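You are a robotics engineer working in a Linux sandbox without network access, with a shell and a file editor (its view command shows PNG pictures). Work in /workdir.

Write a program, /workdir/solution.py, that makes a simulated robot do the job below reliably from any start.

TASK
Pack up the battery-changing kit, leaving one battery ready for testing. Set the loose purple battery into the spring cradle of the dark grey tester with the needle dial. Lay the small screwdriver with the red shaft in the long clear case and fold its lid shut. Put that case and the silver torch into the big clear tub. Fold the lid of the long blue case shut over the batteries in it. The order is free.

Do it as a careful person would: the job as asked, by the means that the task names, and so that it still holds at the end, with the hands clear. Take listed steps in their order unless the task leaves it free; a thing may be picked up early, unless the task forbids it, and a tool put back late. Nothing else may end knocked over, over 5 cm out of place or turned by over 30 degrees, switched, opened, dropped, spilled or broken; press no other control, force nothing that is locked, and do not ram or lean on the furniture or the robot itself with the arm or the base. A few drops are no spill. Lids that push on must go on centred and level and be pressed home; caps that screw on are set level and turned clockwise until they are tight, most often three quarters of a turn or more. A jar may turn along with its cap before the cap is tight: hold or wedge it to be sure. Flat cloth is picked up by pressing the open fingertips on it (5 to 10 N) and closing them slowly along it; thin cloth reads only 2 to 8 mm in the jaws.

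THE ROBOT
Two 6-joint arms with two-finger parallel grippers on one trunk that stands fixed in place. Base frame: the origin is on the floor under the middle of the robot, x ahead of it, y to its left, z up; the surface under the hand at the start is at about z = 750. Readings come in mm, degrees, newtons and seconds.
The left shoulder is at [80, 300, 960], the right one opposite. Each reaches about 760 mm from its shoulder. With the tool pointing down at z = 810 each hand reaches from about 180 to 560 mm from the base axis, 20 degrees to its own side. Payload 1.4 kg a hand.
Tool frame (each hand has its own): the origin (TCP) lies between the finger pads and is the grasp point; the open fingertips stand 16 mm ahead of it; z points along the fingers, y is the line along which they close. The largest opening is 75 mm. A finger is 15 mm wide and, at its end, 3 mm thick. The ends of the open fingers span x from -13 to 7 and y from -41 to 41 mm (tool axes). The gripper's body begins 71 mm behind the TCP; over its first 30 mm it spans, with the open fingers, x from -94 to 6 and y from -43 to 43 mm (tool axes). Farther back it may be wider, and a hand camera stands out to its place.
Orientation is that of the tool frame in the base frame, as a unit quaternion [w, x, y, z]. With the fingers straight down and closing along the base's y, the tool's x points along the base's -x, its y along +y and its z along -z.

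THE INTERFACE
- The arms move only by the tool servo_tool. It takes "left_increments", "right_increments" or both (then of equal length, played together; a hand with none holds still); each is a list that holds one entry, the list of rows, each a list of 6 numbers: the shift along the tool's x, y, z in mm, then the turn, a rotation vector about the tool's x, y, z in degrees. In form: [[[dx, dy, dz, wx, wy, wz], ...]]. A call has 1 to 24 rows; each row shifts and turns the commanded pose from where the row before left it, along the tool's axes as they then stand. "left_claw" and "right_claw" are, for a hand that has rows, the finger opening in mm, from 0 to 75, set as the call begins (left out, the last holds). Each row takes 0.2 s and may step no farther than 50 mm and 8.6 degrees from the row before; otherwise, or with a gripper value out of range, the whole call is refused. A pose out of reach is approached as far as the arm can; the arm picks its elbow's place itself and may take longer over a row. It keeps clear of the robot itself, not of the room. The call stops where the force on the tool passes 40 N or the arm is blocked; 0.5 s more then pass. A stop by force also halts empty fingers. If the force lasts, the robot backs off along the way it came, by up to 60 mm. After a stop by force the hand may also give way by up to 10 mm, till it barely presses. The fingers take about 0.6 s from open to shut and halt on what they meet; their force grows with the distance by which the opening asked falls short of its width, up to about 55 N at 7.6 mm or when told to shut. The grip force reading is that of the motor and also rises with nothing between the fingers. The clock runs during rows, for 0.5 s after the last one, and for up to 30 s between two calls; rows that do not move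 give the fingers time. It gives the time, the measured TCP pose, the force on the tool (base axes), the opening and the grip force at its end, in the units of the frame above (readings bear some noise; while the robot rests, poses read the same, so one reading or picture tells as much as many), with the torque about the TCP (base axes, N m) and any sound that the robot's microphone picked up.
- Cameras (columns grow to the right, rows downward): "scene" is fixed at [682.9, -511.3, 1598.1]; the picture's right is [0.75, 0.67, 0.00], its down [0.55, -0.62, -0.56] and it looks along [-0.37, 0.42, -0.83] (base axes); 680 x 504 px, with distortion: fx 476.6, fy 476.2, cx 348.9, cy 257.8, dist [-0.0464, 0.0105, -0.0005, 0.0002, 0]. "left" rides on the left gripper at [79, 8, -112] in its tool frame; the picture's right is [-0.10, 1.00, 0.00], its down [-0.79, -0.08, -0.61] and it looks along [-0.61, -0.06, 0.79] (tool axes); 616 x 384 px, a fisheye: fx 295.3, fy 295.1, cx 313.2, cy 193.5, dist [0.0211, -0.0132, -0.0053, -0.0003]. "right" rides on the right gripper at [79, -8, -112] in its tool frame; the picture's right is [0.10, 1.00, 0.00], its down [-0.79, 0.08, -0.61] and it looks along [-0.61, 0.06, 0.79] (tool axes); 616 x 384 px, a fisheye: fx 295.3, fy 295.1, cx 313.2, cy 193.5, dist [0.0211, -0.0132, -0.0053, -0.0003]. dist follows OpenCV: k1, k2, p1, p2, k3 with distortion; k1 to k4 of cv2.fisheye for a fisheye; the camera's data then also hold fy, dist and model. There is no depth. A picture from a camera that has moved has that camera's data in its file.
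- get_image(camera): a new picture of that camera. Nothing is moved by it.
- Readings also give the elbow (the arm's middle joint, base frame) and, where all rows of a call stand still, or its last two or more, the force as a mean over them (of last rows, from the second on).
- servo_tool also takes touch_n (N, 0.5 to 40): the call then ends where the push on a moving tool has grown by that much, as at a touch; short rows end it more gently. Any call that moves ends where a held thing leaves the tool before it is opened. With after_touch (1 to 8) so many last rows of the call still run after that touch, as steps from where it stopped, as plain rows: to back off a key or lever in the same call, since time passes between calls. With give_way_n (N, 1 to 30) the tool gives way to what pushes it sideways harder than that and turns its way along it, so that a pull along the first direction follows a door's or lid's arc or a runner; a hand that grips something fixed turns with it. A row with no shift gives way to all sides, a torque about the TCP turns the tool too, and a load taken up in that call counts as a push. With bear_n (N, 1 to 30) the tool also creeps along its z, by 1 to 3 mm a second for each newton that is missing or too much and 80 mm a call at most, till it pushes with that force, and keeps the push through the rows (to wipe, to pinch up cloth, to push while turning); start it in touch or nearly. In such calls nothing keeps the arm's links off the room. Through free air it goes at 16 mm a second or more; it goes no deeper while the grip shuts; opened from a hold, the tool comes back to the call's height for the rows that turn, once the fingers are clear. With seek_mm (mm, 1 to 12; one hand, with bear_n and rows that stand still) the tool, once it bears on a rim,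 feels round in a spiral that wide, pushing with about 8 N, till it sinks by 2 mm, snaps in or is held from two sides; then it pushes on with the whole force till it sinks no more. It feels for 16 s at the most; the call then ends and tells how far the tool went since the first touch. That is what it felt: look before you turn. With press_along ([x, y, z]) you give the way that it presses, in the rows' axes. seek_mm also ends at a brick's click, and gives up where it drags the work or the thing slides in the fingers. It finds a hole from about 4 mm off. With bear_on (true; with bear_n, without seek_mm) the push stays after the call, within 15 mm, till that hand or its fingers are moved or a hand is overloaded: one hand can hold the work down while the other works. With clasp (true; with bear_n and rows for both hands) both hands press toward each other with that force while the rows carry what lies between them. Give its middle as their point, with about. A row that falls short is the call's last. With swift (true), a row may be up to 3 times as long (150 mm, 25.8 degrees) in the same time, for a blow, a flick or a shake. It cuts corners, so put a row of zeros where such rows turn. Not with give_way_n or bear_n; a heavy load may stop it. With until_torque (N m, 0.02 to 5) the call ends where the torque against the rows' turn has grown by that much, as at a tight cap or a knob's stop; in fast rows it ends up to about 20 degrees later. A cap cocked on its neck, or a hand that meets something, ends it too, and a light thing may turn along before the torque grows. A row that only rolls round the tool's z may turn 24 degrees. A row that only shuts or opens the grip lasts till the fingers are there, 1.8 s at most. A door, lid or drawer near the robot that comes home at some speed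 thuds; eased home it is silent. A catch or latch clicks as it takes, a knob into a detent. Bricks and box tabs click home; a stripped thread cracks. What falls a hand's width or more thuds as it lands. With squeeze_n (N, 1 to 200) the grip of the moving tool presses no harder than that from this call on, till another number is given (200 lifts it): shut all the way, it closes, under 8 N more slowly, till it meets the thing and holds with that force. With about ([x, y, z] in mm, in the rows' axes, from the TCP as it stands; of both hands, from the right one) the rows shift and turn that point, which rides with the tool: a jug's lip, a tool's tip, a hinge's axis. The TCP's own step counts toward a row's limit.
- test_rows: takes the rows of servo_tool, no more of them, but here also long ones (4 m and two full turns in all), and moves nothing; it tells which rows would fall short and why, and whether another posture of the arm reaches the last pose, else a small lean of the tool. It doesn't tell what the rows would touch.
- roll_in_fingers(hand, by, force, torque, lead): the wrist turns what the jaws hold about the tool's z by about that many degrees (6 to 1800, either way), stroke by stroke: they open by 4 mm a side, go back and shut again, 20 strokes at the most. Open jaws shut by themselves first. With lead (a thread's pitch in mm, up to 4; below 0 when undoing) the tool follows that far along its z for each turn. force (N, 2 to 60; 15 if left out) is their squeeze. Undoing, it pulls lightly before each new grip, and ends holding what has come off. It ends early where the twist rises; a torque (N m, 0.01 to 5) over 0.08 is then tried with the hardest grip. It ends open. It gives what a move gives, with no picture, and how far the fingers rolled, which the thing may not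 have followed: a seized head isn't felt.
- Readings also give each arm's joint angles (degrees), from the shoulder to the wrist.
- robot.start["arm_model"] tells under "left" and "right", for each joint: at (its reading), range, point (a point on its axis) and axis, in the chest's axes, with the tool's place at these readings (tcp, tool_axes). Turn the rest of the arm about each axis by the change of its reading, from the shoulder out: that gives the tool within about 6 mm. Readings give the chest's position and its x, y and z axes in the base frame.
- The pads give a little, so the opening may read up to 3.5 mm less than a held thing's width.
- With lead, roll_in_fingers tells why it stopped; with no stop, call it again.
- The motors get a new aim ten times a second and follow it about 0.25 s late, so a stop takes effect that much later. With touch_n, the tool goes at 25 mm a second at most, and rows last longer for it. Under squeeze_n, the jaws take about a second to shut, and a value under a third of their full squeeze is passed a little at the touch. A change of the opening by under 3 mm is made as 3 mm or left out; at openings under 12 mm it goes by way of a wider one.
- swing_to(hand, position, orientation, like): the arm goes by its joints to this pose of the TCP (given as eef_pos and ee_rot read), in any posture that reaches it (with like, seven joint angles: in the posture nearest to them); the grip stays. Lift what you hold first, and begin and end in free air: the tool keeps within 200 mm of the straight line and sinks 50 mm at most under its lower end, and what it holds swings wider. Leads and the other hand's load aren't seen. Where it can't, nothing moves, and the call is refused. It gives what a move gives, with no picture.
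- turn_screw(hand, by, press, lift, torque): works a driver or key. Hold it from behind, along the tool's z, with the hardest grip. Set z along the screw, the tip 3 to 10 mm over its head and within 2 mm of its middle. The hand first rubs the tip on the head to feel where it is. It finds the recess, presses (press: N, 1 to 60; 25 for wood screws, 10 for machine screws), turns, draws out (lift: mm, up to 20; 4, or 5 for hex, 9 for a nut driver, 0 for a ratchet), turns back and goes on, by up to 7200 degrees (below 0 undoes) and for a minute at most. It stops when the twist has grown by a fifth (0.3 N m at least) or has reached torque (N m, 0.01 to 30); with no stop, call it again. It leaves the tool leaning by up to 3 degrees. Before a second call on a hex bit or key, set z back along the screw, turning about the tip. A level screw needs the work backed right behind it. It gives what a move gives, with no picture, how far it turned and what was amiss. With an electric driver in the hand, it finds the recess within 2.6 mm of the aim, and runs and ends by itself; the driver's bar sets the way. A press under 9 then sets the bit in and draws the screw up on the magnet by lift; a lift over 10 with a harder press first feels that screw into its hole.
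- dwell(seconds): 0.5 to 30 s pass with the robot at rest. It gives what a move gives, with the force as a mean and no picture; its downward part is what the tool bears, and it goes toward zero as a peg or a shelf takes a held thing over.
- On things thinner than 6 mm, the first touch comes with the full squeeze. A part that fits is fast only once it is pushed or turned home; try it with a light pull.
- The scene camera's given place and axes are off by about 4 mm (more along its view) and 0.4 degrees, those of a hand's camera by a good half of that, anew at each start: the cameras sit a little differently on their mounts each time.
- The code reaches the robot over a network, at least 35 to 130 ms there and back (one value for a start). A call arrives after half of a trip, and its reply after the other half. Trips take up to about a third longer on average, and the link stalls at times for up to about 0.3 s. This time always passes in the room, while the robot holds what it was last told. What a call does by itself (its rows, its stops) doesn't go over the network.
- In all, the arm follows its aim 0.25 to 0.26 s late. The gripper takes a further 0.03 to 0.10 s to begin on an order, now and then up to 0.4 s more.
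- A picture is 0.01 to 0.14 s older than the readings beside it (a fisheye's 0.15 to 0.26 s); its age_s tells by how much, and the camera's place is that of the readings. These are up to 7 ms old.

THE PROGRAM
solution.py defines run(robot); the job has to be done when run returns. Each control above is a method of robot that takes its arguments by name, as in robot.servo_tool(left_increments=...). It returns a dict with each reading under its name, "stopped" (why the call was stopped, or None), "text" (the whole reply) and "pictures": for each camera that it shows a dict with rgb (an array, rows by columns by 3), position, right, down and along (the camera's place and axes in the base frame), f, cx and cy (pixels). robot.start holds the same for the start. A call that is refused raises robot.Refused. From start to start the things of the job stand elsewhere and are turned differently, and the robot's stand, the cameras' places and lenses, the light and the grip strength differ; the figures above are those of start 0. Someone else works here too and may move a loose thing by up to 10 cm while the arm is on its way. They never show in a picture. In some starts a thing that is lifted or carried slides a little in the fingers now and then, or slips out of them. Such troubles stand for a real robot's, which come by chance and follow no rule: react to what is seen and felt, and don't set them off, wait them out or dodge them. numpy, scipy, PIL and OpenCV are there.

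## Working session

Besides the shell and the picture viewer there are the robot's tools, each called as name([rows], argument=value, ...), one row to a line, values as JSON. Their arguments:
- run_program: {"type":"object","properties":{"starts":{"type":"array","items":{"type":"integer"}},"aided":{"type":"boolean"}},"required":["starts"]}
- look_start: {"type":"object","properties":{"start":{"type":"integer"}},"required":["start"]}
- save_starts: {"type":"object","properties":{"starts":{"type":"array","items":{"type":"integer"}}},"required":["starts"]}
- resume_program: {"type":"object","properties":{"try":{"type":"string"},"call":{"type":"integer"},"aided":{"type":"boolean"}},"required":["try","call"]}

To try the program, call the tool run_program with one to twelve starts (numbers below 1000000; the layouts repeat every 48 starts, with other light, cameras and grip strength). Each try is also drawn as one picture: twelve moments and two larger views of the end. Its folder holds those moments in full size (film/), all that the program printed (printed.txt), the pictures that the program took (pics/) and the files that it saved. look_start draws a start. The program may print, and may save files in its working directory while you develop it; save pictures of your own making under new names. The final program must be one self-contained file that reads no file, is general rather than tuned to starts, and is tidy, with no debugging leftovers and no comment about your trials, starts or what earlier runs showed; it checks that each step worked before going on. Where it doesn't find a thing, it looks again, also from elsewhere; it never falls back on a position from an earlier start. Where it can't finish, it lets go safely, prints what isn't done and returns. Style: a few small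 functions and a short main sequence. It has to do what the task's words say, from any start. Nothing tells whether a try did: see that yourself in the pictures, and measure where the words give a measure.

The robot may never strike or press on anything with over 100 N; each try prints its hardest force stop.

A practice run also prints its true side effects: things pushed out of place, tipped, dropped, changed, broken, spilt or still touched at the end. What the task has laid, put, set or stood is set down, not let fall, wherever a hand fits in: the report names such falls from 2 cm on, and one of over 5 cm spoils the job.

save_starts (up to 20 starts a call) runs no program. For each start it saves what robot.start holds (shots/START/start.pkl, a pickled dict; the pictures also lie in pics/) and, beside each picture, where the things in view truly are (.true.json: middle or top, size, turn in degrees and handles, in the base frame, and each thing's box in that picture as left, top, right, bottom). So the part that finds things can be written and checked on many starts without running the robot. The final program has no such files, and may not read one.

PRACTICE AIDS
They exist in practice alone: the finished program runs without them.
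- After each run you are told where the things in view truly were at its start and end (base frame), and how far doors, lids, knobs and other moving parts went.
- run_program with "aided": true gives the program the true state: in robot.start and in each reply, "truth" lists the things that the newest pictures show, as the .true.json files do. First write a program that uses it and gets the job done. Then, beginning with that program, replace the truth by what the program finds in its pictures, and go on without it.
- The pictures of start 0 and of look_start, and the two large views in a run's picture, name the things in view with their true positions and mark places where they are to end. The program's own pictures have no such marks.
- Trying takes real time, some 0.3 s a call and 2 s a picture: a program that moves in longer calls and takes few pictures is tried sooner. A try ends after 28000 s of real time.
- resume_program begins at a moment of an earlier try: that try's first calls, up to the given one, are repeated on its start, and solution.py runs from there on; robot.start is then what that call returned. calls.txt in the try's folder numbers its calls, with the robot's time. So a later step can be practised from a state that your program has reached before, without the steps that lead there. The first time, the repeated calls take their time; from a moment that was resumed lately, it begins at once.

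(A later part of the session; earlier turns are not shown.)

```bash
cd /workdir && cat src/f_finding.py src/e_things.py; ls runs/051_start132 runs/051_start132/pics | head -150
```

```text
# ---------------------------------------------------------------- finding things

FLAT = np.eye(6)[[0, 1, 5]]         # the freedoms of a thing that lies on a known floor
LOOSE = np.eye(6)[[0, 1, 2, 4, 5]]  # those of one that may lie at any height and tilt


class Sighting(NamedTuple):
    """A fitted pose and the share of the visible outline that agrees with it, less if little is visible."""
    pose: np.ndarray
    agreement: float


def sleeve_rim(eye, corners):
    """Points that go round the side which a round band along x turns to the eye."""
    middle, (length, _, width) = corners.mean(0), np.ptp(corners, axis=0)
    toward = (eye - middle)[1:]
    around = np.radians(heading(toward)) + np.arccos(min(width / 2 / norm(toward), 0.9)) * np.linspace(-1, 1, 13)
    arc = middle + width / 2 * np.c_[0 * around, np.cos(around), np.sin(around)]
    return np.vstack([arc + length / 2 * X, arc[::-1] - length / 2 * X])


def outline(view, pose, corners, sleeved, count=64):
    """Points, in the thing's frame, that go round a part as the view sees it."""
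    eye = apply(inv(pose), view.pose[:3, 3])
    corners = sleeve_rim(eye, corners) if sleeved else corners
    rays = corners - eye
    along = unit(rays.mean(0))
    flat = 1000 * rays @ np.linalg.svd(along[None])[2][1:].T / (rays @ along)[:, None]
    order = np.arange(len(flat)) if sleeved else cv2.convexHull(np.float32(flat), returnPoints=False).ravel()
    order = np.append(order, order[0])
    length = np.r_[0, np.cumsum(norm(np.diff(flat[order], axis=0), axis=1))]
    stations = np.linspace(0, length[-1], count, endpoint=False)
    return np.transpose([np.interp(stations, length, column) for column in corners[order].T])


def edge_offsets(view, pose, points, paint, freedoms, reach):
    """For the visible points of an outline: how far out the picture's edge lies (pixels, nan
    where there is none), and how the point moves outward with each freedom of the pose."""
    pixels, *moved = view.project(np.array([apply(pose @ step_pose(step), points) for step in [np.zeros(6), *freedoms]]))
    normals = (np.roll(pixels, 1, 0) - np.roll(pixels, -1, 0))[:, ::-1] * [1, -1]
    normals *= np.sign(np.sum(normals * (pixels - pixels.mean(0)))) / (norm(normals, axis=1, keepdims=True) + 1e-9)
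    steps = np.arange(-reach - 1.5, reach + 1.6, 0.5)
    lines = pixels[:, None] + steps[:, None] * normals[:, None]
    beside = normals[:, None, ::-1] * [1, -1]
    values = view.channels(np.array([lines - beside, lines, lines + beside])).mean(0) @ paint.contrast
    falls = sum(values[:, i:i - 6] - values[:, 6 - i:len(steps) - i] for i in (0, 1, 2)) / 2.5
    clear = view.shows(lines)
    falls *= clear[:, :-6] & clear[:, 6:]
    best = 1 + np.argmax((np.minimum(falls, 0.3 + falls / 4) * (1 - (steps[3:-3] / reach) ** 2 / 2))[:, 1:-1], 1)
    before, peak, after = (falls[np.arange(len(best)), best + i] for i in (-1, 0, 1))
    offsets = np.where(peak > 0.12, steps[best + 3] + np.clip(peak_offset(before, peak, after), -1, 1) / 2, np.nan)
    seen = clear[:, abs(steps) < 2.6].all(1)
    return offsets[seen], np.sum((np.array(moved) - pixels) * normals, 2).T[seen]


def fit_outline(kind, pose, views, freedoms=FLAT, reaches=(8, 5, 3, 3)):
    """Moves the pose till the parts' outlines lie on the pictures' edges."""
    for reach in reaches:
        found = [edge_offsets(view, pose, outline(view, pose, corners, kind.sleeved), paint, freedoms, reach)
                 for view in views for corners, paint in kind.parts]
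        offsets, slopes = (np.concatenate(column) for column in zip(*found))
        good, change = np.isfinite(offsets), np.zeros(len(freedoms))
        for tolerance in np.geomspace(reach, reach / 4, 5):
            weighted = slopes[good].T / (1 + ((offsets[good] - slopes[good] @ change) / tolerance) ** 2) ** 2
            change = np.linalg.solve(weighted @ slopes[good] + 0.1 * np.eye(len(change)), weighted @ offsets[good])
        pose = pose @ step_pose(change @ freedoms)
    agreeing = np.sum(abs(offsets - slopes @ change) < 1.5)
    return Sighting(pose, agreeing / max(len(offsets), 0.65 * 64 * len(kind.parts)))


def paint_map(views, paint, cells):
    """For each point, the share of the views in which it shows the paint."""
    hits, looks = 0, 0.3
    for view in views:
        painted = cv2.inRange(view.tints, paint.low, paint.high) / np.float32(255)
        both = sample(np.dstack([painted * view.clear, view.clear]), view.project(cells))
        hits, looks = hits + both[..., 0], looks + both[..., 1]
    return hits / looks


def stencil(corners, yaw, cell):
    """A filter that answers to a part's footprint with nothing of its paint round it."""
    gap = 1 + int(np.ptp(corners[:, 2]) / 6 / cell)
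    half = int(norm(corners[:, :2], axis=1).max() / cell) + 2 * gap + 4
    footprint = apply(turn(yaw * Z), corners)[:, 1::-1] / cell + half
    inside = cv2.fillConvexPoly(np.zeros((2 * half + 1,) * 2, np.float32),
                                cv2.convexHull(np.int32(footprint * 16)), 1, shift=4)
    ring = cv2.dilate(inside, np.ones((4 * gap + 5,) * 2)) - cv2.dilate(inside, np.ones((2 * gap + 1,) * 2))
    return inside / inside.sum() - ring / ring.sum()


def likely_poses(kind, views, area, base, count=6, cell=3.0):
    """The poses at which the parts' paints stand out best."""
    xs, ys = (np.arange(low, high, cell) for low, high in zip(*area))
    yaws = np.arange(0, kind.symmetry, 6)
    scores = np.zeros((len(yaws), len(xs), len(ys)), np.float32)
    for corners, paint in kind.marks or kind.parts:
        shown = paint_map(views, paint, lattice(xs, ys, [base + corners[:, 2].mean()]).reshape(len(xs), -1, 3))
        scores += [cv2.filter2D(shown, -1, stencil(corners, yaw, cell), borderType=cv2.BORDER_REPLICATE) for yaw in yaws]
    span = int(np.ptp(kind.bulk[:, 1]) / 4 / cell) + 2
    for _ in range(count):
        k, i, j = np.unravel_index(scores.argmax(), scores.shape)
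        if scores[k, i, j] > 0.15 * len(kind.parts):
            yield shift([xs[i], ys[j], base]) @ turn(yaws[k] * Z)
        scores[np.arange(k - 4, k + 5) % len(yaws), max(i - span, 0):i + span + 1, max(j - span, 0):j + span + 1] = 0


def search(kind, views, area, base, hints=(), freedoms=FLAT):
    """The best sighting of a kind of thing that lies at one of the hinted poses or else within the area."""
    best = Sighting(np.eye(4), 0)
    for pose in itertools.chain(hints, likely_poses(kind, views, area, base)):
        nearest = sorted(views, key=lambda view: (not view.shows(view.project(pose[:3, 3])), norm(view.pose[:3, 3] - pose[:3, 3])))
        sighting = fit_outline(kind, pose, nearest[:4], freedoms)
        if sighting.agreement > best.agreement + (0.1 if hints and best.agreement else 0):
            best = sighting
        if hints and best.agreement > 0.88:
            break
    if hints:
        turns = round(heading((inv(best.pose) @ hints[0])[:3, 0]) / kind.symmetry)
        best = best._replace(pose=best.pose @ turn(turns * kind.symmetry * Z))
    return best


def gleams(view, pose):
    """Whether the gleam along the torch's barrel shows, which it does even where its outline is lost against the tub."""
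    strips = lattice(np.arange(-70, 80, 4), [-3, 0, 3, -19, 19], [30]).reshape(-1, 5, 3) - np.outer([0, 0, 0, 15, 15], Z)
    for y in range(-16, 17, 2):
        pixels = view.project(apply(pose, strips + y * Y))
        shine = (view.channels(pixels) @ [0, 0, 0, 2, 0, 1])[view.shows(pixels).all(1)]
        if len(shine) > 12 and np.median(shine[:, :3].mean(1) - shine[:, 3:].max(1)) > 0.2:
            return True
    return False


def came_along(points, before, after):
    """Whether what shows at the points has moved with the camera from one view to the next, rather than stayed."""
    carried, stayed = before.project(points), after.project(points)
    seen = before.shows(carried) & after.shows(carried) & after.shows(stayed)
    misfits = [abs(before.channels(carried) - after.channels(pixels))[seen].sum() for pixels in (carried, stayed)]
    return misfits[0] < misfits[1]


def work_area(views):
    """The part of the table in which things may lie, from its near edge on."""
    xs = np.arange(150, 400, 3.0)
    wood = paint_map(views, WOOD, lattice(xs, np.arange(-500, 500, 10), [TABLE]).reshape(len(xs), -1, 3)).mean(1)
    edge = xs[np.argmax(wood > 0.5 * wood.max())]
    return (edge, -720), (edge + 600, 620)
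# ---------------------------------------------------------------- what the things look like

class Paint(NamedTuple):
    """A colour: its ranges of red, blue and light, and the mix of channels in which its rim shows."""
    low: tuple
    high: tuple
    contrast: tuple


WOOD = Paint((-0.16, -0.4, -1.3), (0.16, 0.12, 0.6), ())
CLEAR = Paint((-0.13, 0.12, -0.6), (0.0, 0.4, 0.7), (-3, -1, 4, 0, 0, 0))
BLUISH = Paint((-0.35, 0.15, -0.7), (-0.08, 0.55, 0.5), (-3, 0, 3, 0, 0, 0))
PAST_BLUISH = BLUISH._replace(contrast=(3, 0, -3, 0, 0, 0))
TEAL = Paint((-0.7, 0.25, -0.8), (-0.22, 0.7, 0.3), (-2, 0, 2, 0, 0, 0))
SILVER = Paint((-0.2, 0.24, -0.8), (-0.04, 0.48, 2), (0, 0, 0, -1.5, 1.5, 0))
PALE = SILVER._replace(contrast=(0, 1, 0, 0, 0, 0))
PURPLE = Paint((0.02, 0.45, -1.3), (0.5, 1.2, 0.4), (0, -1.5, 1.5, 0, 0, 0))
WHITE = Paint((-0.25, 0.2, -0.2), (0.05, 0.5, 2), (0.3, 0.4, 0.3, 0, 0, 0))
RED = Paint((0.25, -0.15, -1.6), (2, 0.5, 0.2), (2, -2, 0, 0, 0, 0))
SLATE = Paint((-0.7, 0.3, -2.2), (-0.1, 1.0, -0.35), (-1, -0.5, 0.5, 0, 0, 0))
YELLOW = Paint((-0.1, -2, -0.8), (0.5, -0.3, 1), (1, 0.5, -1.5, 0, 0, 0))


def rod(*rings):
    """The rings of a round part along x, each given by its x, radius and height."""
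    around = np.linspace(0, 2 * np.pi, 24, endpoint=False)
    return np.vstack([np.c_[x + 0 * around, r * np.cos(around), z + r * np.sin(around)] for x, r, z in rings])


def rod_bulk(*rings):
    """Points all over such a round part."""
    xs, radii, heights = np.transpose(rings)
    return rod(*((x, np.interp(x, xs, radii), np.interp(x, xs, heights)) for x in np.arange(xs[0], xs[-1] + 1, 6)))[::2]


def plate(xs, ys, z, corner=0.0):
    """The rim of a level rectangle with round corners."""
    around = np.radians(np.arange(7.5, 360, 15))
    x, y = np.cos(around), np.sin(around)
    return np.c_[np.where(x > 0, xs[1] - corner, xs[0] + corner) + corner * x,
                 np.where(y > 0, ys[1] - corner, ys[0] + corner) + corner * y, z + 0 * x]


class Kind(NamedTuple):
    """A kind of thing: convex parts with their paints, and points that fill it.

    Its frame stands on the table under its middle, with x along its length.
    """
    parts: list
    bulk: np.ndarray
    symmetry: int = 360     # the turn after which it looks the same
    marks: list = None      # level patches of paint to spot it by, where its parts won't do
    sleeved: bool = False   # whether its parts are round bands whose paint leaves their ends bare


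def hinge(width, height, angle):
    """The pose of a case's lid, turned open about the upper edge of its +y side."""
    return shift([0, width / 2, height]) @ turn(-angle * X) @ shift([0, -width / 2, -height])


def case_kind(paint, length, width, height, angle):
    xs, ys = np.array([-length, length]) / 2, np.array([-width, width]) / 2
    inset, lid = np.array([3, -3]), hinge(width, height, angle)
    tray = np.vstack([plate(xs + inset, ys + inset, 0, 4), plate(xs, ys, height, 6)])
    cover = apply(lid, np.vstack([plate(xs, ys, height, 6), plate(xs + inset / 2, ys + inset / 2, height + 7, 5)]))
    edge = apply(lid, lattice(xs + 2 * inset, [ys[0], ys[0] + 3], [height, height + 7]))
    parts = [(tray, paint), (cover, paint), (edge, paint)] if angle else [(np.vstack([tray, cover]), paint)]
    walls = block((xs[0], ys[0], 0), (xs[1], ys[1], height))
    walls = walls[(abs(walls[:, 0]) > xs[1] - 1) | (abs(walls[:, 1]) > ys[1] - 1)]
    bulk = np.vstack([walls, apply(lid, block((xs[0], ys[0], height), (xs[1], ys[1], height + 7), 7))])
    return Kind(parts, bulk, 360 if angle else 180)


BATTERY = Kind([(rod((-24.5, 7, 7), (9.5, 7, 7)), PURPLE), (rod((9.5, 7, 7), (23, 7, 7)), PALE)],
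               rod_bulk((-24, 7, 7), (24, 7, 7)), sleeved=True)
TESTER = Kind([(np.vstack([plate((-42.2, 36.4), (-13, 89.3), z, 2) for z in (0, 22.4)]), SLATE),
               (plate((-34.8, 29), (43, 81.7), 22.7), WHITE),
               (np.vstack([plate((-9.6, 3.6), (17.4, 30.6), z, 6.6) for z in (23, 27)]), YELLOW)],
              np.vstack([block((-43, 14, 0), (37, 90, 22.5)), block((-43, -14, 0), (-32, 14, 22.5)),
                         block((26, -14, 0), (37, 14, 24)), plate((-9.6, 3.6), (17.4, 30.6), 27, 6.6)]))
SCREWDRIVER = Kind([(rod((-64, 6, 6.5), (12, 6, 6.5)), CLEAR), (rod((13, 2.5, 6.5), (56, 2.3, 6.5)), RED)],
                   rod_bulk((-69, 6.5, 6.5), (12, 6.5, 6.5), (15, 3, 6.5), (69, 3, 6.5)))
TORCH = Kind([(rod((-81, 14, 14), (26, 15, 19.5)), SILVER),
              (rod((26, 15, 19.5), (44, 21, 20.5), (83, 21.7, 22)), SILVER)],
             rod_bulk((-84, 14, 14), (26, 15, 19.5), (44, 21, 21), (84, 22, 22)))
TUB = Kind([(np.vstack([rounded_square(136.6, 90.5), rounded_square(136.2, 102.6), rounded_square(111.5, 7.4)]), BLUISH),
            (rounded_square(123.2, 102.7), PAST_BLUISH)],
           np.vstack([rounded_square(103 + 0.18 * z, z, 150) for z in range(8, 117, 6)] +
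                     [rounded_square(half, z, 150) for half, z in ((136, 91), (136, 97), (136, 103), (130, 109), (128, 116))]),
           180, [(rounded_square(half, z, stretch=1), BLUISH) for half, z in ((110, 6), (135, 100))])
CLEAR_SIZE, BLUE_SIZE = (212, 68, 19), (200, 74, 20)
CLEAR_OPEN, CLEAR_SHUT = (case_kind(CLEAR, *CLEAR_SIZE, angle) for angle in (95, 0))
BLUE_OPEN, BLUE_SHUT = (case_kind(TEAL, *BLUE_SIZE, angle) for angle in (90, 0))
runs/051_start132:
calls.txt
film
film.png
log.txt
pics
printed.txt
shots.pkl
solution.py
state_load_battery.pkl
state_put_back.pkl
state_put_back_.pkl
state_return_tub.pkl
state_shut_blue_case.pkl
state_shut_clear_case.pkl
state_stand_clear.pkl
state_stow_case.pkl
state_stow_case_.pkl
state_stow_screwdriver.pkl
state_stow_torch.pkl

runs/051_start132/pics:
000_left.json
000_left.png
000_right.json
000_right.png
000_scene.json
000_scene.png
003_right.json
003_right.png
006_right.json
006_right.png
008_right.json
008_right.png
011_right.json
011_right.png
013_right.json
013_right.png
018_left.json
018_left.png
021_left.json
021_left.png
023_left.json
023_left.png
026_left.json
026_left.png
028_left.json
028_left.png
031_scene.json
031_scene.png
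035_right.json
035_right.png
036_scene.json
036_scene.png
048_right.json
048_right.png
049_scene.json
049_scene.png
054_left.json
054_left.png
055_scene.json
055_scene.png
058_left.json
058_left.png
059_scene.json
059_scene.png
073_left.json
073_left.png
074_scene.json
074_scene.png
076_left.json
076_left.png
077_scene.json
077_scene.png
084_left.json
084_left.png
087_left.json
087_left.png
088_scene.json
088_scene.png
100_left.json
100_left.png
101_scene.json
101_scene.png
104_left.json
104_left.png
105_scene.json
105_scene.png
108_left.json
108_left.png
109_scene.json
109_scene.png
119_left.json
119_left.png
120_scene.json
120_scene.png
122_left.json
122_left.png
123_scene.json
123_scene.png
129_left.json
129_left.png
131_left.json
131_left.png
139_left.json
139_left.png
142_left.json
142_left.png
146_left.json
146_left.png
149_left.json
149_left.png
152_left.json
152_left.png
153_scene.json
153_scene.png
157_left.json
157_left.png
158_scene.json
158_scene.png
166_left.json
166_left.png
169_left.json
169_left.png
172_left.json
172_left.png
174_left.json
174_left.png
178_left.json
178_left.png
179_scene.json
179_scene.png
182_left.json
182_left.png
183_scene.json
183_scene.png
190_left.json
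190_left.png
191_scene.json
191_scene.png
197_left.json
197_left.png
203_right.json
203_right.png
204_scene.json
204_scene.png
207_right.json
207_right.png
208_scene.json
208_scene.png
```

```bash
cd /workdir && ls runs/051_start132/pics | grep png | sed -n 72,140p | tr '\n' ' '; cat mont.py; cat dev.py | head -60; cat src/z_dev.py
```

```text
230_right.png 231_scene.png 233_right.png 234_scene.png 235_scene.png 237_right.png 239_right.png 240_scene.png 242_right.png 243_scene.png 245_right.png 246_scene.png 248_right.png 249_scene.png 250_scene.png 252_right.png 254_right.png 255_scene.png 257_right.png 258_scene.png 260_right.png 261_scene.png 263_right.png 264_scene.png 265_scene.png 269_right.png 270_scene.png 276_right.png 278_right.png 280_right.png 281_scene.png 283_right.png 284_scene.png 286_right.png 287_scene.png 289_right.png 290_scene.png 293_left.png 294_scene.png 298_right.png 299_scene.png 302_right.png 303_scene.png 312_right.png 313_scene.png 315_right.png 316_scene.png 321_right.png 325_right.png 326_scene.png 330_right.png 331_scene.png 340_right.png 341_scene.png 343_right.png 344_scene.png 362_right.png 364_right.png 365_scene.png 367_right.png 368_scene.png 370_right.png 371_scene.png 373_right.png 374_scene.png 375_scene.png 377_right.png 379_right.png 380_scene.png import sys, cv2, numpy as np
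def mont(ims, cols, scale=1.0, labels=None):
    h=max(i.shape[0] for i in ims); w=max(i.shape[1] for i in ims)
    rows=(len(ims)+cols-1)//cols
    out=np.zeros((rows*h,cols*w,3),np.uint8)
    for k,i in enumerate(ims):
        i=i.copy()
        if labels: cv2.putText(i,str(labels[k]),(5,20),0,0.6,(0,255,255),1,cv2.LINE_AA)
        out[(k//cols)*h:(k//cols)*h+i.shape[0],(k%cols)*w:(k%cols)*w+i.shape[1]]=i
    if scale!=1: out=cv2.resize(out,None,fx=scale,fy=scale,interpolation=cv2.INTER_AREA if scale<1 else cv2.INTER_CUBIC)
    return out
import glob,pickle,time,sys,json
for f in sorted(glob.glob('/workdir/src/[a-y]_*.py')): exec(compile(open(f).read(),f,'exec'))
from mont import mont
np.set_printoptions(precision=2,suppress=True,linewidth=200)
def bright(i,g=0.7): return np.clip(255*(i/255.)**g,0,255).astype(np.uint8)[...,::-1].copy()
def old_views(run):
    st,sc,log=pickle.load(open(run+'/log.pkl','rb'))
    ch={h:Chain(st,h) for h in ('left','right')}; V=[View(sc['pictures']['scene'])]
    for h,r,p,c in log:
        k=ch[h]; q,_=k.inverse(camera_pose(p)@inv(k.mount),np.array(r[h+'_joint angles'])[k.used]); qc,_=k.inverse(c,q)
        V.append(View(p,k,q+k.sag(q)-k.PLAY*np.tanh((qc-q)/0.1))); V[-1].q=q; V[-1].lag=qc-q
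    return st,list(ch.values()),V
import geo
from tr import truth,start
def onplane(v,uv,z): return geo.onplane(v.lens,v.pose,uv,z)
def button(v,c):
    uv=v.project(np.array(c,float)); H,W=v.red.shape
    if not(10<uv[0]<W-10 and 10<uv[1]<H-10): return None
    m=((v.blue<-0.45)&(v.light>-0.5)).astype(np.uint8); n,l,s,ce=cv2.connectedComponentsWithStats(m)
    ok=[i for i in range(1,n) if s[i,4]>6 and norm(onplane(v,ce[i],c[2])-c)<40]
    if not ok: return None
    i=max(ok,key=lambda i:-v.blue[l==i].min())
    return (onplane(v,ce[i],c[2]-1)-c)[:2]
def calibrated(run):
    st,ch,V=old_views(run); [find_fingertips(k,[v for v in V if v.chain is k][:6]) for k in ch]; C=Calibration(ch,V); return st,ch,V,C
def plane(v,F,xs,ys,z,img=None):
    P=apply(F,lattice(xs,ys,[z])).reshape(len(xs),len(ys),3)
    return sample(v.rgb if img is None else img,v.project(P))
def loadposes(f):
    V=[]
    for l,p in pickle.load(open(f,'rb')): V.append(View(l)); V[-1].pose=p
    return V
def gridded(img,xs,ys,every=5,k=1,lab=10):
    img=np.ascontiguousarray(img); o=img.copy()
    for i,x in enumerate(xs):
        if abs(x/every-round(x/every))<1e-4:
            cv2.line(o,(0,i*k),(o.shape[1],i*k),(0,255,0),1)
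            if round(x)%lab==0: cv2.putText(img,'%d'%round(x),(0,i*k+4),0,0.4,(0,255,255),1); cv2.putText(o,'%d'%round(x),(0,i*k+4),0,0.4,(0,255,255),1)
    for j,y in enumerate(ys):
        if abs(y/every-round(y/every))<1e-4:
            cv2.line(o,(j*k,0),(j*k,o.shape[0]),(0,255,0),1)
            if round(y)%lab==0: cv2.putText(img,'%d'%round(y),(j*k-8,10),0,0.4,(0,255,255),1); cv2.putText(o,'%d'%round(y),(j*k-8,10),0,0.4,(0,255,255),1)
    return cv2.addWeighted(img,0.85,o,0.15,0)
def tomo(V,F,axis,along,us,zs,ch=lambda v:np.log(v.rgb.mean(2)+5)):
    acc=0;cnt=0
    for v in V:
        P=lattice(us,along,zs).reshape(len(us),len(along),len(zs),3) if axis=='y' else lattice(along,us,zs).reshape(len(along),len(us),len(zs),3).transpose(1,0,2,3)
        g=sample(ch(v),v.project(apply(F,P)),np.nan); g=np.nanmedian(g,1).astype(np.float32)
        gz,gu=np.gradient(g.T); e=np.hypot(gu,gz)/abs(us[1]-us[0]); ok=np.isfinite(e); acc=acc+np.sqrt(np.nan_to_num(e)); cnt=cnt+ok
    a=acc/np.maximum(cnt,1); return cv2.cvtColor(np.clip((a-np.percentile(a,5))/(a.max()-np.percentile(a,5))*255,0,255).astype(np.uint8),cv2.COLOR_GRAY2BGR)
def loadviews(run,f):
    st=pickle.load(open(run+'/log.pkl','rb')); ch={h:Chain(st[0],h) for h in ('left','right')}; L=pickle.load(open(f,'rb')); V=[]
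    for (l,p),h in zip(L,[None]+[e[0] for e in st[2]]): V.append(View(l,ch.get(h))); V[-1].pose=p
    return V
KINDS={'doubtful battery':BATTERY,'tester cradle':TESTER,'small screwdriver':SCREWDRIVER,'torch':TORCH,'clear plastic tub':TUB,'clear case':CLEAR_OPEN,'blue case':BLUE_OPEN}
def truepose(t): return flat_pose(*t.get('centre',t.get('top'))[:2],t['yaw'])
def drawn(v,kind,pose,size=200,k=3,im=None):
    c=v.project(apply(pose,kind.bulk.mean(0))); P=np.vstack([v.project(apply(pose,outline(v,pose,p[0],kind.sleeved,96))) for p in kind.parts])
    lo,hi=P.min(0),P.max(0); c=(lo+hi)/2; k=size/(max(hi-lo)+16)
    M=np.array([[k,0,size/2-k*c[0]],[0,k,size/2-k*c[1]]]); im=cv2.warpAffine(bright(np.float32(v.rgb)*(0.6+0.4*v.clear[...,None])),M,(size,size),flags=cv2.INTER_CUBIC)
# ---- dev hooks
import pickle, time, traceback, os
np.set_printoptions(precision=1, suppress=True, linewidth=220)
LOG, SHOTS, CALLS = open("log.txt", "w"), [], [0]
_print = print
def say(*a): _print(*a, file=LOG, flush=True)
def print(*a): _print(*a); say("!!", *a)
def short(p): return "(%.1f %.1f %.1f)" % tuple(p[:3, 3])
class Spy:
    def __init__(s, robot): s.r, s.start, s.Refused, s.truth, s.t = robot, robot.start, robot.Refused, None, 0
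    def __getattr__(s, n):
        def f(**k):
            r = getattr(s.r, n)(**k); CALLS[0] += 1; s.truth = r.get("truth", s.truth); s.t = r.get("t", s.t); return r
        return f
def wrap(owner, name, after):
    d = owner if isinstance(owner, dict) else None
    old = d[name] if d is not None else getattr(owner, name)
    def new(*a, **k):
        t = time.process_time(); r = old(*a, **k); after(r, time.process_time() - t, *a, **k); return r
    new.__name__ = name
    if d is not None: d[name] = new
    else: setattr(owner, name, new)
def watch(truth):
    return ["%s %s" % (t["name"][:9], "%s y%s ft%s" % (t["centre"], t["yaw"], t["foot_top_z"]) if "foot_top_z" in t else t["now"] if "now" in t else "%s y%s" % (t.get("top"), t.get("yaw")))
            for t in truth or [] if t["name"] in DEV.get("watch", [])]
LAST = {}
def changes(truth):
    out = []
    for i, t in enumerate(truth or []):
        if t["name"] == "new battery" or "duster" in t["name"]: continue
        now = (t["now"],) if "now" in t else (*t.get("centre", t.get("top")), t.get("yaw", 0))
        key = t["name"], "now" in t, "centre" in t
        if key == ("clear case", False, False): continue
        if key in LAST and np.abs(np.subtract(now, LAST[key])).max() > (0.25 if "now" in t else 1.1):
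            out.append("%s>%s%s" % (t["name"].replace("doubtful ", "").replace("small ", "").replace("clear plastic ", "").replace("clear case", "case").replace(" cradle", "")[:12], ",".join("%g" % a for a in now), "/%g" % np.ptp(t["foot_top_z"]) if "foot_top_z" in t else ""))
        elif key in LAST: continue
        LAST[key] = now
    return out
TRUE = {"screwdriver": ("small screwdriver", 7), "torch": ("torch", 22), "battery": ("doubtful battery", 7), "clear case": ("clear case", 9.5)}
def in_hand(s, truth):
    if not s.held: return []
    name, z = TRUE[s.held.name]
    t = [t for t in truth or [] if t["name"] == name and "centre" in t]
    if not t: return []
    mine = s.pose @ s.hold @ shift((z - s.held.grasp.height) * Z); t = t[0]
    return ["inhand %s yaw %.0f span %.0f/%.0f" % (apply(inv(mine), t["centre"]), (t["yaw"] - heading(mine[:3, 0]) + 90) % 180 - 90, np.ptp(t["foot_top_z"]), np.ptp(apply(mine, s.held.kind.bulk)[:, 2]))]
_note = Arm.note
def note(s, reply):
    _note(s, reply)
    if hasattr(s, "aim"):
        extra = [l for l in reply["text"].splitlines() if not l.startswith(("left_", "right_", "t:", "chest", "truth")) and l.strip() and "joints allow" not in l]
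        extra += changes(reply.get("truth")) + in_hand(s, reply.get("truth"))
        p = s.pose
        say("  #%d t%.1f %s" % (CALLS[0], reply["t"], s.side[0]), short(p), "z", p[:3, 2] * 100, "F", np.array(reply[s.side + "_contact_force"]), "gap", s.gap, reply[s.side + "_gripper_force"], " | ".join(extra)[:300])
Arm.note = note
wrap(Arm, "press", lambda r, t, s, goal, force: say("   pressed", force, difference(s.pose, goal)))
wrap(Arm, "settle", lambda r, t, s, goal, **k: say("   settled", difference(s.pose, goal), "lag", (s.aim - s.motors).round(2)))
def _shot(v, t, b, arm=None):
    SHOTS.append(dict(view=v, call=CALLS[0], side=arm and arm.side, truth=b.robot.truth, gap=arm and arm.gap, held=arm and arm.held and arm.held.name, hold=arm and arm.hold,
                      things={x.name: x.pose for x in b.things}))
    for old in SHOTS[:-1]: freeze(old, keep=True)
def freeze(d, keep=False):
    v = d.get("view")
    if v is not None:
        d.update(lens=v.lens, pose=v.pose, links=v.links, own=v.own_error, errors=v.chain and v.chain.errors.copy())
        if not keep or v.grain is not None or len(SHOTS) > 12: d.pop("view")
wrap(Bench, "picture", _shot)
wrap(Bench, "overlook", lambda v, t, b: say("   scene %d" % (len(SHOTS) - 1)))
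wrap(Bench, "look", lambda v, t, b, arm=None: say("   look %d (#%d) own" % (len(SHOTS) - 1, CALLS[0]), v.own_error.round(2).tolist(), "matches", sum(len(m) for k, m in b.calibration.matches.items() if v in k), "%.1fs" % t, *changes(b.robot.truth)))
wrap(globals(), "search", lambda r, t, kind, views, area, base, hints=(), freedoms=None: say("   search", [n for n, k in globals().items() if k is kind][:1], short(r.pose), "yaw %.1f agree %.2f" % (heading(r.pose[:3, 0]), r.agreement), "moved", difference(r.pose, hints[0])[[0, 1, 5]] if len(hints) else "", "%.1fs" % t))
def _true_off(b):
    T={t["name"]:t for t in b.robot.truth or []}
    if "doubtful battery" not in T or "tester cradle" not in T: return ""
    c=T["tester cradle"]; t=T["doubtful battery"]
    return "TRUE %s yaw %g span %g" % (apply(inv(flat_pose(*c["top"][:2],c["yaw"])),t["centre"])-[0,0,17], t["yaw"]-c["yaw"], np.ptp(t["foot_top_z"]))
wrap(globals(), "inspect_cradle", lambda r, t, b: say("   OFF", *off_seat(b), _true_off(b), "drift", b.tester.drift))
wrap(globals(), "meet_plate", lambda r, t, b, *a: say("   PLATE grip", short(inv(r)), "was", short(inv(a[1])), _true_off(b)))
wrap(globals(), "let_go", lambda r, t, arm, base: base > TABLE + 9 and say("   LET GO", _true_off(arm)))
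wrap(globals(), "rises_freely", lambda r, t, *a: say("   FREE", r))
def _route(r): return "NONE" if not r else "cost %.1f" % r.cost + ("" if r.goal is None else " goal " + short(r.goal) + " x %s z %s" % (r.goal[:3, 0] * 100, r.goal[:3, 2] * 100))
_approach = approach
def approach(bench, arm, thing, route, *a, **k):
    say(" approach", arm.side, thing and thing.name, "holding", arm.held and arm.held.name, _route(route)); return _approach(bench, arm, thing, route, *a, **k)
def save_state(bench, name):
    robot = bench.robot; C = bench.calibration
    ix = {v: i for i, v in enumerate(C.views)}
    state = dict(call=CALLS[0], chains=[vars(a.chain) for a in bench.arms],
                 arms=[dict(aim=a.aim, way_out=a.way_out, held=a.held and a.held.name, hold=a.hold) for a in bench.arms],
                 views=[(v.lens, v.chain and C.chains.index(v.chain), v.links, v.own_error, v.pose, np.packbits(v.clear > 0)) for v in C.views], n=len(C.survey),
                 matches={(ix[a], ix[b]): m for (a, b), m in C.matches.items()}, area=bench.area, drift={t.name: t.drift for t in bench.things}, contents=[t.name for t in bench.tub.contents], at_work=bench.at_work and bench.at_work.side,
                 things={t.name: (t.pose, t.known, [n for n, k in globals().items() if k is t.kind][0]) for t in bench.things})
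    while os.path.exists("state_%s.pkl" % name): name += "_"
    pickle.dump(state, open("state_%s.pkl" % name, "wb")); say("== state", name, "at call", CALLS[0])
def load_state(robot, path):
    st = pickle.load(open(path, "rb")); CALLS[0] = st["call"]
    bench = Bench.__new__(Bench); _init = Chain.__init__
    chains = dict(zip(("left", "right"), st["chains"]))
    Chain.__init__ = lambda s, start, side: vars(s).update({"tried": [], **chains[side]})
    bench.__init__(robot); Chain.__init__ = _init
    bench.things = [t for t in bench.things if t.name in st["things"]]
    for t in bench.things: t.pose, t.known, k = st["things"][t.name]; t.kind = globals()[k]; t.known = bool(t.known)
    for a, d in zip(bench.arms, st["arms"]):
        a.aim, a.way_out = d["aim"], d["way_out"]; a.take(next((t for t in bench.things if t.name == d["held"]), None), d["hold"])
    C = bench.calibration = Calibration.__new__(Calibration); C.chains = [a.chain for a in bench.arms]; C.views = []
    for lens, c, links, own, pose, clear in st["views"]:
        v = View(lens); v.chain, v.links, v.own_error, v.pose = None if c is None else C.chains[c], links, own, pose
        v.clear = np.uint8(np.unpackbits(clear)[:v.red.size].reshape(v.red.shape)); map_grain(v); C.views.append(v)
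    C.survey = C.views[:st["n"]]; C.matches = {(C.views[i], C.views[j]): m for (i, j), m in st["matches"].items()}
    for t in bench.things: t.drift = st.get("drift", {}).get(t.name, t.drift)
    bench.tub.contents = [t for t in bench.things if t.name in st.get("contents", [])]
    bench.area = st["area"]; bench.at_work = next((a for a in bench.arms if a.side == st["at_work"]), None)
    return bench
_attempt = attempt
def attempt(bench, step, *a, **k):
    if DEV.get("states") and bench.calibration: save_state(bench, step.__name__)
    say("==", step.__name__, "t", bench.robot.t, "call", CALLS[0]); return _attempt(bench, step, *a, **k)
_run = run
def run(robot):
    robot = Spy(robot)
    try:
        if DEV.get("steps"):
            if DEV.get("resume"): bench = load_state(robot, DEV["resume"])
            else: bench = Bench(robot); bench.survey()
            for name in DEV["steps"]: attempt(bench, globals()[name], DEV.get("tries", 2))
        else: _run(robot)
    except Exception: print(traceback.format_exc())
    finally:
        for d in SHOTS: freeze(d)
        pickle.dump((robot.start, SHOTS), open("shots.pkl", "wb")); say("end t", robot.t, "cpu", time.process_time(), "MB", __import__("resource").getrusage(0).ru_maxrss // 1024)
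```

```bash
cd /workdir && cat src/c_views.py src/g_arm.py
```

```text
# ---------------------------------------------------------------- pictures

def camera_pose(picture):
    return frame([picture["right"], picture["down"], picture["along"]], picture["position"])


def sample(image, pixels, border=0):
    """The image's values at an array of pixels of any shape."""
    flat = pixels.reshape(-1, 2).astype(np.float32)
    padded = np.pad(flat, ((0, -len(flat) % 1024), (0, 0))).reshape(-1, 1024, 2)
    values = cv2.remap(image, padded, None, cv2.INTER_LINEAR, borderValue=(border,) * 4)
    return values.reshape(-1, *image.shape[2:])[:len(flat)].reshape(pixels.shape[:-1] + image.shape[2:])


def blur(image, sigma):
    return cv2.GaussianBlur(image, (0, 0), sigma)


class View:
    """A picture with the best estimate of where it was taken from."""

    def __init__(self, picture, chain=None, links=None, gap=75):
        self.lens, self.rgb, self.chain, self.links = picture, np.asarray(picture["rgb"], np.uint8), chain, links
        self.pose = self.given = camera_pose(picture)
        self.own_error = np.zeros(6)
        self.grain = None
        self.measure_colours()
        self.clear = self.past_hand(gap) if chain else np.ones(self.red.shape, np.uint8)

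    def measure_colours(self):
        """Takes colours relative to the table's wood, which cancels the colour cast.

        The tints red, blue and light are log ratios; shadows do not show in the first two.
        """
        logs = np.log(blur(np.float32(self.rgb), 1.0) + 3)
        tints = np.dstack([logs[..., 0] - logs[..., 1], logs[..., 2] - logs[..., 1], logs[..., 1]])
        wood = np.median(tints[cv2.inRange(tints, (-0.1, -1, 3), (0.4, -0.22, 6)) > 0], 0)
        self.tints = tints - wood
        self.red, self.blue, self.light = np.moveaxis(self.tints, 2, 0)
        self.gain = np.exp(-wood[2] - np.array([wood[0], 0, wood[1]]))

    def channels(self, pixels):
        """The relative red, green and blue at the pixels, then the three tints."""
        return np.concatenate([self.gain * (3.0 + sample(self.rgb, pixels)), sample(self.tints, pixels)], -1)

    def shows(self, pixels):
        return sample(np.float32(self.clear), pixels) > 0.9

    def past_hand(self, gap):
        """Marks the pixels that are hidden neither by the hand nor by the lens's rim."""
        rows, cols = np.indices(self.red.shape)
        clear = (np.hypot(cols - self.lens["cx"], rows - self.lens["cy"]) < 300).astype(np.uint8)
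        sections = [lattice([back, front], [gap / 2, gap / 2 + thick], [z]) for z, back, front, thick in FINGER]
        pieces = [np.vstack(pair) * [1, side, 1] for pair in zip(sections, sections[1:]) for side in (-1, 1)]
        for piece in pieces + [lattice([-92, 8], np.linspace(-55, 55, 9), [-58, -85])]:
            pixels = self.project(piece, self.chain.true_mount(self.chain.errors))
            cv2.fillConvexPoly(clear, cv2.convexHull(np.int32(pixels + 0.5)), 0)
        return cv2.erode(clear, np.ones((5, 5)))

    def hide(self, shape):
        """Leaves out of account what lies behind some balls: rows of x, y, z and radius."""
        radii = 3 + self.lens["f"] * shape[:, 3] / norm(shape[:, :3] - self.pose[:3, 3], axis=1)
        for (col, row), radius in zip(self.project(shape[:, :3]), radii):
            cv2.circle(self.clear, (int(col), int(row)), int(radius), 0, -1)

    def project(self, points, pose=None):
        x, y, z = np.moveaxis(apply(inv(self.pose if pose is None else pose), points), -1, 0)
        k, radius = self.lens["dist"], np.hypot(x, y) + 1e-9
        if self.lens.get("model") == "fisheye":
            angle = np.arctan2(radius, z).clip(0, 1.5)
            scale = angle * np.polyval([k[3], k[2], k[1], k[0], 1], angle ** 2) / radius
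            u, v = x * scale, y * scale
        else:
            x, y = x / np.maximum(z, radius / 2), y / np.maximum(z, radius / 2)
            square = x * x + y * y
            scale = np.polyval([k[4], k[1], k[0], 1], square)
            u = x * scale + 2 * k[2] * x * y + k[3] * (square + 2 * x * x)
            v = y * scale + 2 * k[3] * x * y + k[2] * (square + 2 * y * y)
        return np.stack([self.lens["f"] * u + self.lens["cx"], self.lens["fy"] * v + self.lens["cy"]], -1)


def find_fingertips(chain, views):
    """Takes the camera's shift on its mount from where the dark, open fingertips show."""
    found = []
    for expected in views[0].project(FINGER_MARKS, chain.mount):
        pixels = lattice(np.arange(-22, 22, 0.25), np.arange(-24, 26, 0.25), [0])[:, :2].reshape(176, -1, 2) + expected
        brightest = np.max([view.channels(pixels)[..., 0] for view in views], 0)
        count, labels, stats, _ = cv2.connectedComponentsWithStats(np.uint8(brightest < 0.72))
        finger = pixels[labels == 1 + stats[1:, 4].argmax()] if count > 1 else pixels[0]
        found.append(finger[finger[:, 1] < finger[:, 1].min() + 5].mean(0))
    fit = least_squares(lambda moved: (views[0].project(FINGER_MARKS - moved, chain.mount) - found).ravel(), np.zeros(3))
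    if norm(fit.fun) < 3 and norm(fit.x) < 12:
        chain.errors[6:9] = chain.likely_errors[6:9] = fit.x


# ---------------------------------------------------------------- calibration on the table's grain

CELL, PATCH = 1.5, 20       # the table's map has cells of that size, and a patch reaches that many cells round its middle
MAP_CORNER = np.array([160, -800, TABLE])
MAP_KNOTS = (MAP_CORNER + CELL * lattice(np.arange(1.5, 496, 4), np.arange(1.5, 1068, 4), [0])).reshape(124, -1, 3)


class Grain(NamedTuple):
    """The wood's fine pattern on the table's map, the share of each patch that it covers, and the pose it was laid out from."""
    pattern: np.ndarray
    cover: np.ndarray
    pose: np.ndarray


def map_grain(view):
    """Lays a view's grain out on the table's map, leaving out things and shadows' edges."""
    grey = np.log(view.rgb.mean(2, dtype=np.float32) + 8)
    smooth = blur(grey, 2.0)
    edge = np.hypot(cv2.Sobel(smooth, -1, 1, 0), cv2.Sobel(smooth, -1, 0, 1)) / 8 > 0.025
    wood = (abs(blur(view.red, 1.5)) < 0.16) & (abs(blur(view.blue, 1.5) + 0.18) < 0.3) & (view.light > -1.3)
    wood = cv2.erode((wood & ~edge) * view.clear, np.ones((5, 5)))
    slant = norm((MAP_KNOTS - view.pose[:3, 3])[..., :2], axis=-1) / (view.pose[2, 3] - TABLE)
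    pixels, slant = (cv2.resize(np.float32(knots), None, fx=4, fy=4) for knots in (view.project(MAP_KNOTS), slant))
    mask = np.float32((sample(np.float32(wood), pixels) > 0.9) & (slant < 2))
    values = sample(grey, pixels) * mask
    fine, coarse = (blur(values, s / CELL) / (blur(mask, s / CELL) + 1e-4) for s in (1.3, 6))
    cover = cv2.blur(mask, (2 * PATCH + 1,) * 2)[::PATCH, ::PATCH].copy()
    view.grain = Grain(np.int8(100 * np.tanh((fine - coarse) / 0.025) * mask), cover, view.pose)


def peak_offset(before, peak, after):
    return (after - before) / (2 * (2 * peak - before - after) + 1e-9)


def shared_patches(one, other):
    return np.argwhere((one.cover > 0.65) & (other.cover > 0.5)) * PATCH


def match_grain(one, other, reach):
    """Pairs of rays, each in its camera's axes, that meet the same patch of the table."""
    def cut(grain, middle, half):
        return np.float32(grain.pattern[middle[0] - half:middle[0] + half + 1, middle[1] - half:middle[1] + half + 1])

    cells, pairs = int(reach / CELL), []
    for middle in shared_patches(one, other):
        if np.any(middle < PATCH + cells) or np.any(middle + PATCH + cells >= one.pattern.shape):
            continue
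        scores = cv2.matchTemplate(cut(other, middle, PATCH + cells), cut(one, middle, PATCH), cv2.TM_CCORR_NORMED)
        _, best, _, (col, row) = cv2.minMaxLoc(scores)
        if best > 0.35 and 0 < row < 2 * cells and 0 < col < 2 * cells:
            moved = [row - cells + peak_offset(*scores[row - 1:row + 2, col]),
                     col - cells + peak_offset(*scores[row, col - 1:col + 2])]
            pairs.append([apply(inv(one.pose), MAP_CORNER + CELL * np.r_[middle, 0]),
                          apply(inv(other.pose), MAP_CORNER + CELL * np.r_[middle + moved, 0])])
    return np.reshape(pairs, (-1, 2, 3))


def meet_table(poses, rays):
    """Where rays meet the table, and how that moves with a shift and a turn of their camera."""
    along = np.einsum("nij,nj->ni", poses[:, :3, :3], rays)
    along *= ((TABLE - poses[:, 2, 3]) / along[:, 2])[:, None]
    by_shift = np.concatenate([np.tile(np.eye(2), (len(rays), 1, 1)), -along[:, :2, None] / along[:, 2:, None]], 2)
    by_turn = np.radians(np.cross(along[:, None], by_shift))
    return (poses[:, :3, 3] + along)[:, :2], np.concatenate([by_shift, by_turn], 2)


class Calibration:
    """Finds the arms' errors and the cameras' true poses that make all pictures agree on the table."""
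    OWN_SPREAD = {"scene": np.array([5, 5, 5, 0.4, 0.4, 0.4]), "hand": np.array([0.5, 0.5, 0.5, 0.1, 0.1, 0.1])}
    RECENT = 8

    def __init__(self, chains, survey):
        self.chains, self.survey, self.views = chains, survey, list(survey)
        for reach in (54, 24, 9):
            for view in survey:
                self.place(view)
                map_grain(view)
            self.matches = {(a, b): match_grain(a.grain, b.grain, reach) for a, b in itertools.combinations(survey, 2)}
            self.solve(np.geomspace(reach / 2, max(1, reach / 15), 8))

    def place(self, view):
        base = view.chain.true_camera(view.links, view.chain.errors) if view.chain else view.given
        view.pose = nudged(base, view.own_error)

    def add(self, view):
        self.place(view)
        map_grain(view)
        self.views = self.survey + self.views[len(self.survey):][-self.RECENT:]
        self.matches = {pair: rays for pair, rays in self.matches.items() if set(pair) <= set(self.views)}
        for old in sorted(self.views, key=lambda old: len(shared_patches(view.grain, old.grain)))[-6:]:
            self.matches[view, old] = match_grain(view.grain, old.grain, 9)
        self.views.append(view)
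        self.solve([3, 1.5, 1])

    def pose_slopes(self):
        """How each view's pose changes with the unknowns: the arms' errors, then each view's own."""
        count = len(self.views)
        slopes = np.hstack([np.zeros((6 * count, 36)), np.eye(6 * count)])
        for i, view in enumerate(self.views):
            if view.chain:
                chain, column = view.chain, 18 * self.chains.index(view.chain)
                poses = [chain.true_camera(view.links, chain.errors + e) for e in 0.01 * np.eye(19, 18)]
                slopes[6 * i:6 * i + 6, column:column + 18] = np.transpose(
                    [difference(pose, poses[-1]) / 0.01 for pose in poses[:-1]])
        return slopes

    def solve(self, tolerances):
        rays = np.concatenate(list(self.matches.values()))
        owners = np.concatenate([np.tile([self.views.index(view) for view in pair], (len(matches), 1))
                                 for pair, matches in self.matches.items()])
        columns = np.broadcast_to(6 * owners[:, None, :, None] + np.arange(6), (len(rays), 2, 2, 6)).ravel()
        spreads = np.concatenate([chain.ERROR_SPREAD for chain in self.chains] +
                                 [self.OWN_SPREAD["hand" if view.chain else "scene"] for view in self.views])
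        likely = np.concatenate([chain.likely_errors for chain in self.chains] + [np.zeros(6 * len(self.views))])
        slopes = self.pose_slopes()
        for tolerance in tolerances:
            poses = np.array([view.pose for view in self.views])
            (a, by_a), (b, by_b) = (meet_table(poses[owners[:, k]], rays[:, k]) for k in (0, 1))
            weight = 1 / (1 + np.sum((a - b) ** 2, 1) / tolerance ** 2) / max(tolerance / 2, 1)
            entries = np.stack([by_a, -by_b], 2) * weight[:, None, None, None]
            jacobian = sparse.csr_matrix((entries.ravel(), (np.arange(2 * len(rays)).repeat(12), columns)),
                                         (2 * len(rays), len(slopes)))
            state = np.concatenate([c.errors for c in self.chains] + [v.own_error for v in self.views])
            normal = slopes.T @ (jacobian.T @ jacobian).toarray() @ slopes + np.diag(spreads ** -2.0)
            pull = slopes.T @ (jacobian.T @ ((a - b) * weight[:, None]).ravel()) + (state - likely) / spreads ** 2
            state -= np.linalg.solve(normal, pull)
            for chain, errors in zip(self.chains, state[:36].reshape(2, 18)):
                chain.errors = errors
            for view, error in zip(self.views, state[36:].reshape(-1, 6)):
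                view.own_error = error
                self.place(view)
# ---------------------------------------------------------------- moving an arm

class Arm:
    """Moves one hand to true poses, making up for the friction in its soft joints."""
    FRICTION = np.array([0.36, 0.65, 0.3, 0.22, 0.38, 0.3])     # degrees that a joint trails its aim

    def __init__(self, robot, side):
        self.robot, self.side, self.chain = robot, side, Chain(robot.start, side)
        self.motors = self.chain.home
        self.note(robot.start)
        self.aim = self.motors = self.reading
        self.adrift = False
        self.way_out = [shift(40 * Z) @ self.pose]
        self.take(None)

    def take(self, thing, hold=None):
        self.held, self.hold = thing, hold
        self.load, self.weight = (thing.as_load(hold), thing.grasp.weight * Z) if thing else (NOTHING, 0 * Z)

    def inward(self, pose):
        """The level direction from a pose to the arm's foot."""
        return unit((self.chain.points[0] - pose[:3, 3]) * [1, 1, 0])

    def note(self, reply):
        w, *xyz = reply[f"{self.side}_ee_rot"]
        pose = frame(Rotation.from_quat([*xyz, w]).as_matrix().T, reply[f"{self.side}_eef_pos"])
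        self.read(pose, np.array(reply[f"{self.side}_joint angles"])[self.chain.used])
        self.gap, self.reply = reply[f"{self.side}_finger_gap"], reply

    def read(self, pose, seed):
        """Takes in a reading of the tool's pose; the joints follow their readings only beyond their play."""
        self.reading = self.chain.inverse(pose, seed)[0]
        self.motors = np.clip(self.motors, self.reading - self.chain.PLAY, self.reading + self.chain.PLAY)

    @property
    def links(self):
        return self.motors + self.chain.sag(self.motors)

    @property
    def pose(self):
        return self.chain.true_pose(self.links, self.chain.errors)

    def body(self):
        """The arm, its hand and its load as balls in the base frame."""
        joints = self.chain.forward(self.motors)[1]
        links = np.linspace(joints[:-1], joints[1:], 10).reshape(-1, 3)
        return np.vstack([balls(links, 55), placed(self.pose, np.vstack([hand_shape(int(self.gap)), self.load]))])

    def rows(self, start, end):
        step = inv(self.chain.forward(start)[0]) @ self.chain.forward(end)[0]
        if norm(step[:3, 3]) < 49 and norm(angles(step)) < 8.5:
            return [np.r_[step[:3, 3], angles(step)].tolist()]
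        return self.rows(start, (start + end) / 2) + self.rows((start + end) / 2, end)

    def send(self, aims, claw=None, **options):
        rows = [row for start, end in zip([self.aim, *aims], aims) for row in self.rows(start, end)]
        if claw is not None:
            options[f"{self.side}_claw"] = float(claw)
        for aim in aims:
            self.motors = np.clip(self.motors, aim - self.FRICTION - 0.2, aim + self.FRICTION + 0.2)
        for first in range(0, len(rows), 24):
            self.note(self.robot.servo_tool(**{f"{self.side}_increments": [rows[first:first + 24]]}, **options))
            hitch = self.reply["stopped"] or ("out of reach" in self.reply["text"] and "a pose is out of reach")
            if hitch:
                break
        self.aim, self.adrift = (self.reading, True) if hitch else (aims[-1], self.adrift)
        self.check_load()
        if hitch and "left the tool" in hitch:
            self.send(aims[np.argmin(norm(np.subtract(aims, self.reading), axis=1)):])
        elif hitch:
            raise Trouble(f"the {self.side} arm stopped: {hitch}")

    def check_load(self):
        if self.held and self.gap < self.held.grasp.width - 7:
            thing = self.held
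            thing.lay(self.pose @ self.hold, TABLE)
            thing.known = False
            self.take(None)
            raise Trouble(f"the {thing.name} slipped out of the fingers")

    def resting_aim(self):
        """The aim that just bears the load where the arm stands."""
        return self.motors + self.chain.strain(self.motors, self.weight)

    def drive(self, targets, rest=0, forces=None, **options):
        """Takes the motors through the targets, aiming ahead of them by their friction and by the force to bear with at each."""
        lag, aims = np.clip(self.aim - self.resting_aim(), -self.FRICTION - 0.6, self.FRICTION + 0.6), []
        for start, end, force in zip([self.motors, *targets], targets, forces or itertools.repeat(0 * Z)):
            lag = np.clip(lag + 4 * (end - start), np.minimum(lag, -self.FRICTION), np.maximum(lag, self.FRICTION))
            aims.append(end + lag + self.chain.strain(end, force + self.weight))
        self.send(aims + aims[-1:] * rest, **options)

    def follow(self, poses, **options):
        targets = [self.motors]
        for pose in poses:
            targets.append(self.chain.motors_for(pose, targets[-1])[0])
        self.drive(targets[1:], **options)

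    def slide(self, goal, pace=20, **options):
        """Goes straight to a pose; pace is the length of a row."""
        self.follow(between(self.pose, goal, pace), **options)
        if norm(difference(goal, self.pose)[:3]) > 12:
            raise Trouble(f"something is in the way of the {self.side} hand")

    def settle(self, goal, tolerance=1.5, tries=4):
        """Corrects what is left of the way to a pose, and gives how far off the hand has stayed."""
        for _ in range(tries):
            miss = difference(goal, self.pose)
            if norm(miss[:3]) < tolerance and norm(miss[3:]) < 1.5:
                break
            self.follow([goal])
        return norm(difference(goal, self.pose)[:3])

    def press(self, pose, force):
        """Goes to a pose and bears there with a force; gives how far above the pose the hand has stayed."""
        motors = self.chain.motors_for(pose, self.motors)[0]
        strain = self.chain.strain(motors, force)
        end = motors + strain + np.clip(strain, -self.FRICTION, self.FRICTION)
        self.send([self.aim + share * (end - self.aim) for share in (0.35, 0.7, 1, 1, 1)])
        return self.pose[2, 3] - pose[2, 3]

    def relax(self):
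        """Stops pushing on whatever the hand touches."""
        if abs(self.aim - self.resting_aim()).max() > 0.25:
            self.send([self.resting_aim()] * 2)

    def swing(self, end, **options):
        """Goes through free air to the motors' angles, lifting the shoulder on the way if the hand would dip."""
        self.withdraw()
        if self.adrift:
            self.anchor()
        shape = np.vstack([hand_shape(75), self.load])

        def path(shares, lift):
            return self.motors + np.outer(shares, end - self.motors) - np.outer(np.sin(np.pi * shares), [0, lift, 0, 0, 0, 0])

        for lift in range(0, 30, 3):
            poses = [self.chain.true_pose(q + self.chain.sag(q), self.chain.errors) for q in path(np.linspace(0, 1, 11), lift)]
            heights = [lowest(pose, shape) for pose in poses]
            if min(heights) > min(FREE_AIR, heights[0], heights[-1]) - 5:
                break
        steps = np.array([difference(*pair) for pair in zip(poses, poses[1:])])
        count = int(10 * max(norm(steps[:, :3], axis=1).max() / 42, norm(steps[:, 3:], axis=1).max() / 8)) + 1
        paces = np.cumsum([0.4] + [1] * count + [0.4])
        self.drive(path(paces / paces[-1], lift), rest=2, **options)
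        if abs(end - self.motors).max() > 6:
            raise Trouble(f"the {self.side} arm fell short of a pose")

    def anchor(self):
        """Gives the arm a known aim again: the sum of its rows drifts, and a stop takes the aim away."""
        self.aim, self.adrift = self.resting_aim(), False
        pose = self.chain.forward(self.aim)[0]
        *xyz, w = Rotation.from_matrix(pose[:3, :3]).as_quat().tolist()
        self.note(self.robot.swing_to(hand=self.side, position=pose[:3, 3].tolist(), orientation=[w, *xyz],
                                      like=self.reply[f"{self.side}_joint angles"]))

    def withdraw(self, **options):
        """Goes back up to free air the way it came down."""
        if self.way_out:
            stations = [self.pose] + self.way_out
            self.way_out = stations[-1:]
            self.follow([pose for leg, pace in zip(zip(stations, stations[1:]), (12, 25, 25)) for pose in between(*leg, pace)], **options)
            self.way_out = []

    def set_jaws(self, opening, **options):
        self.relax()
        self.send([self.aim], claw=opening, **options)
```

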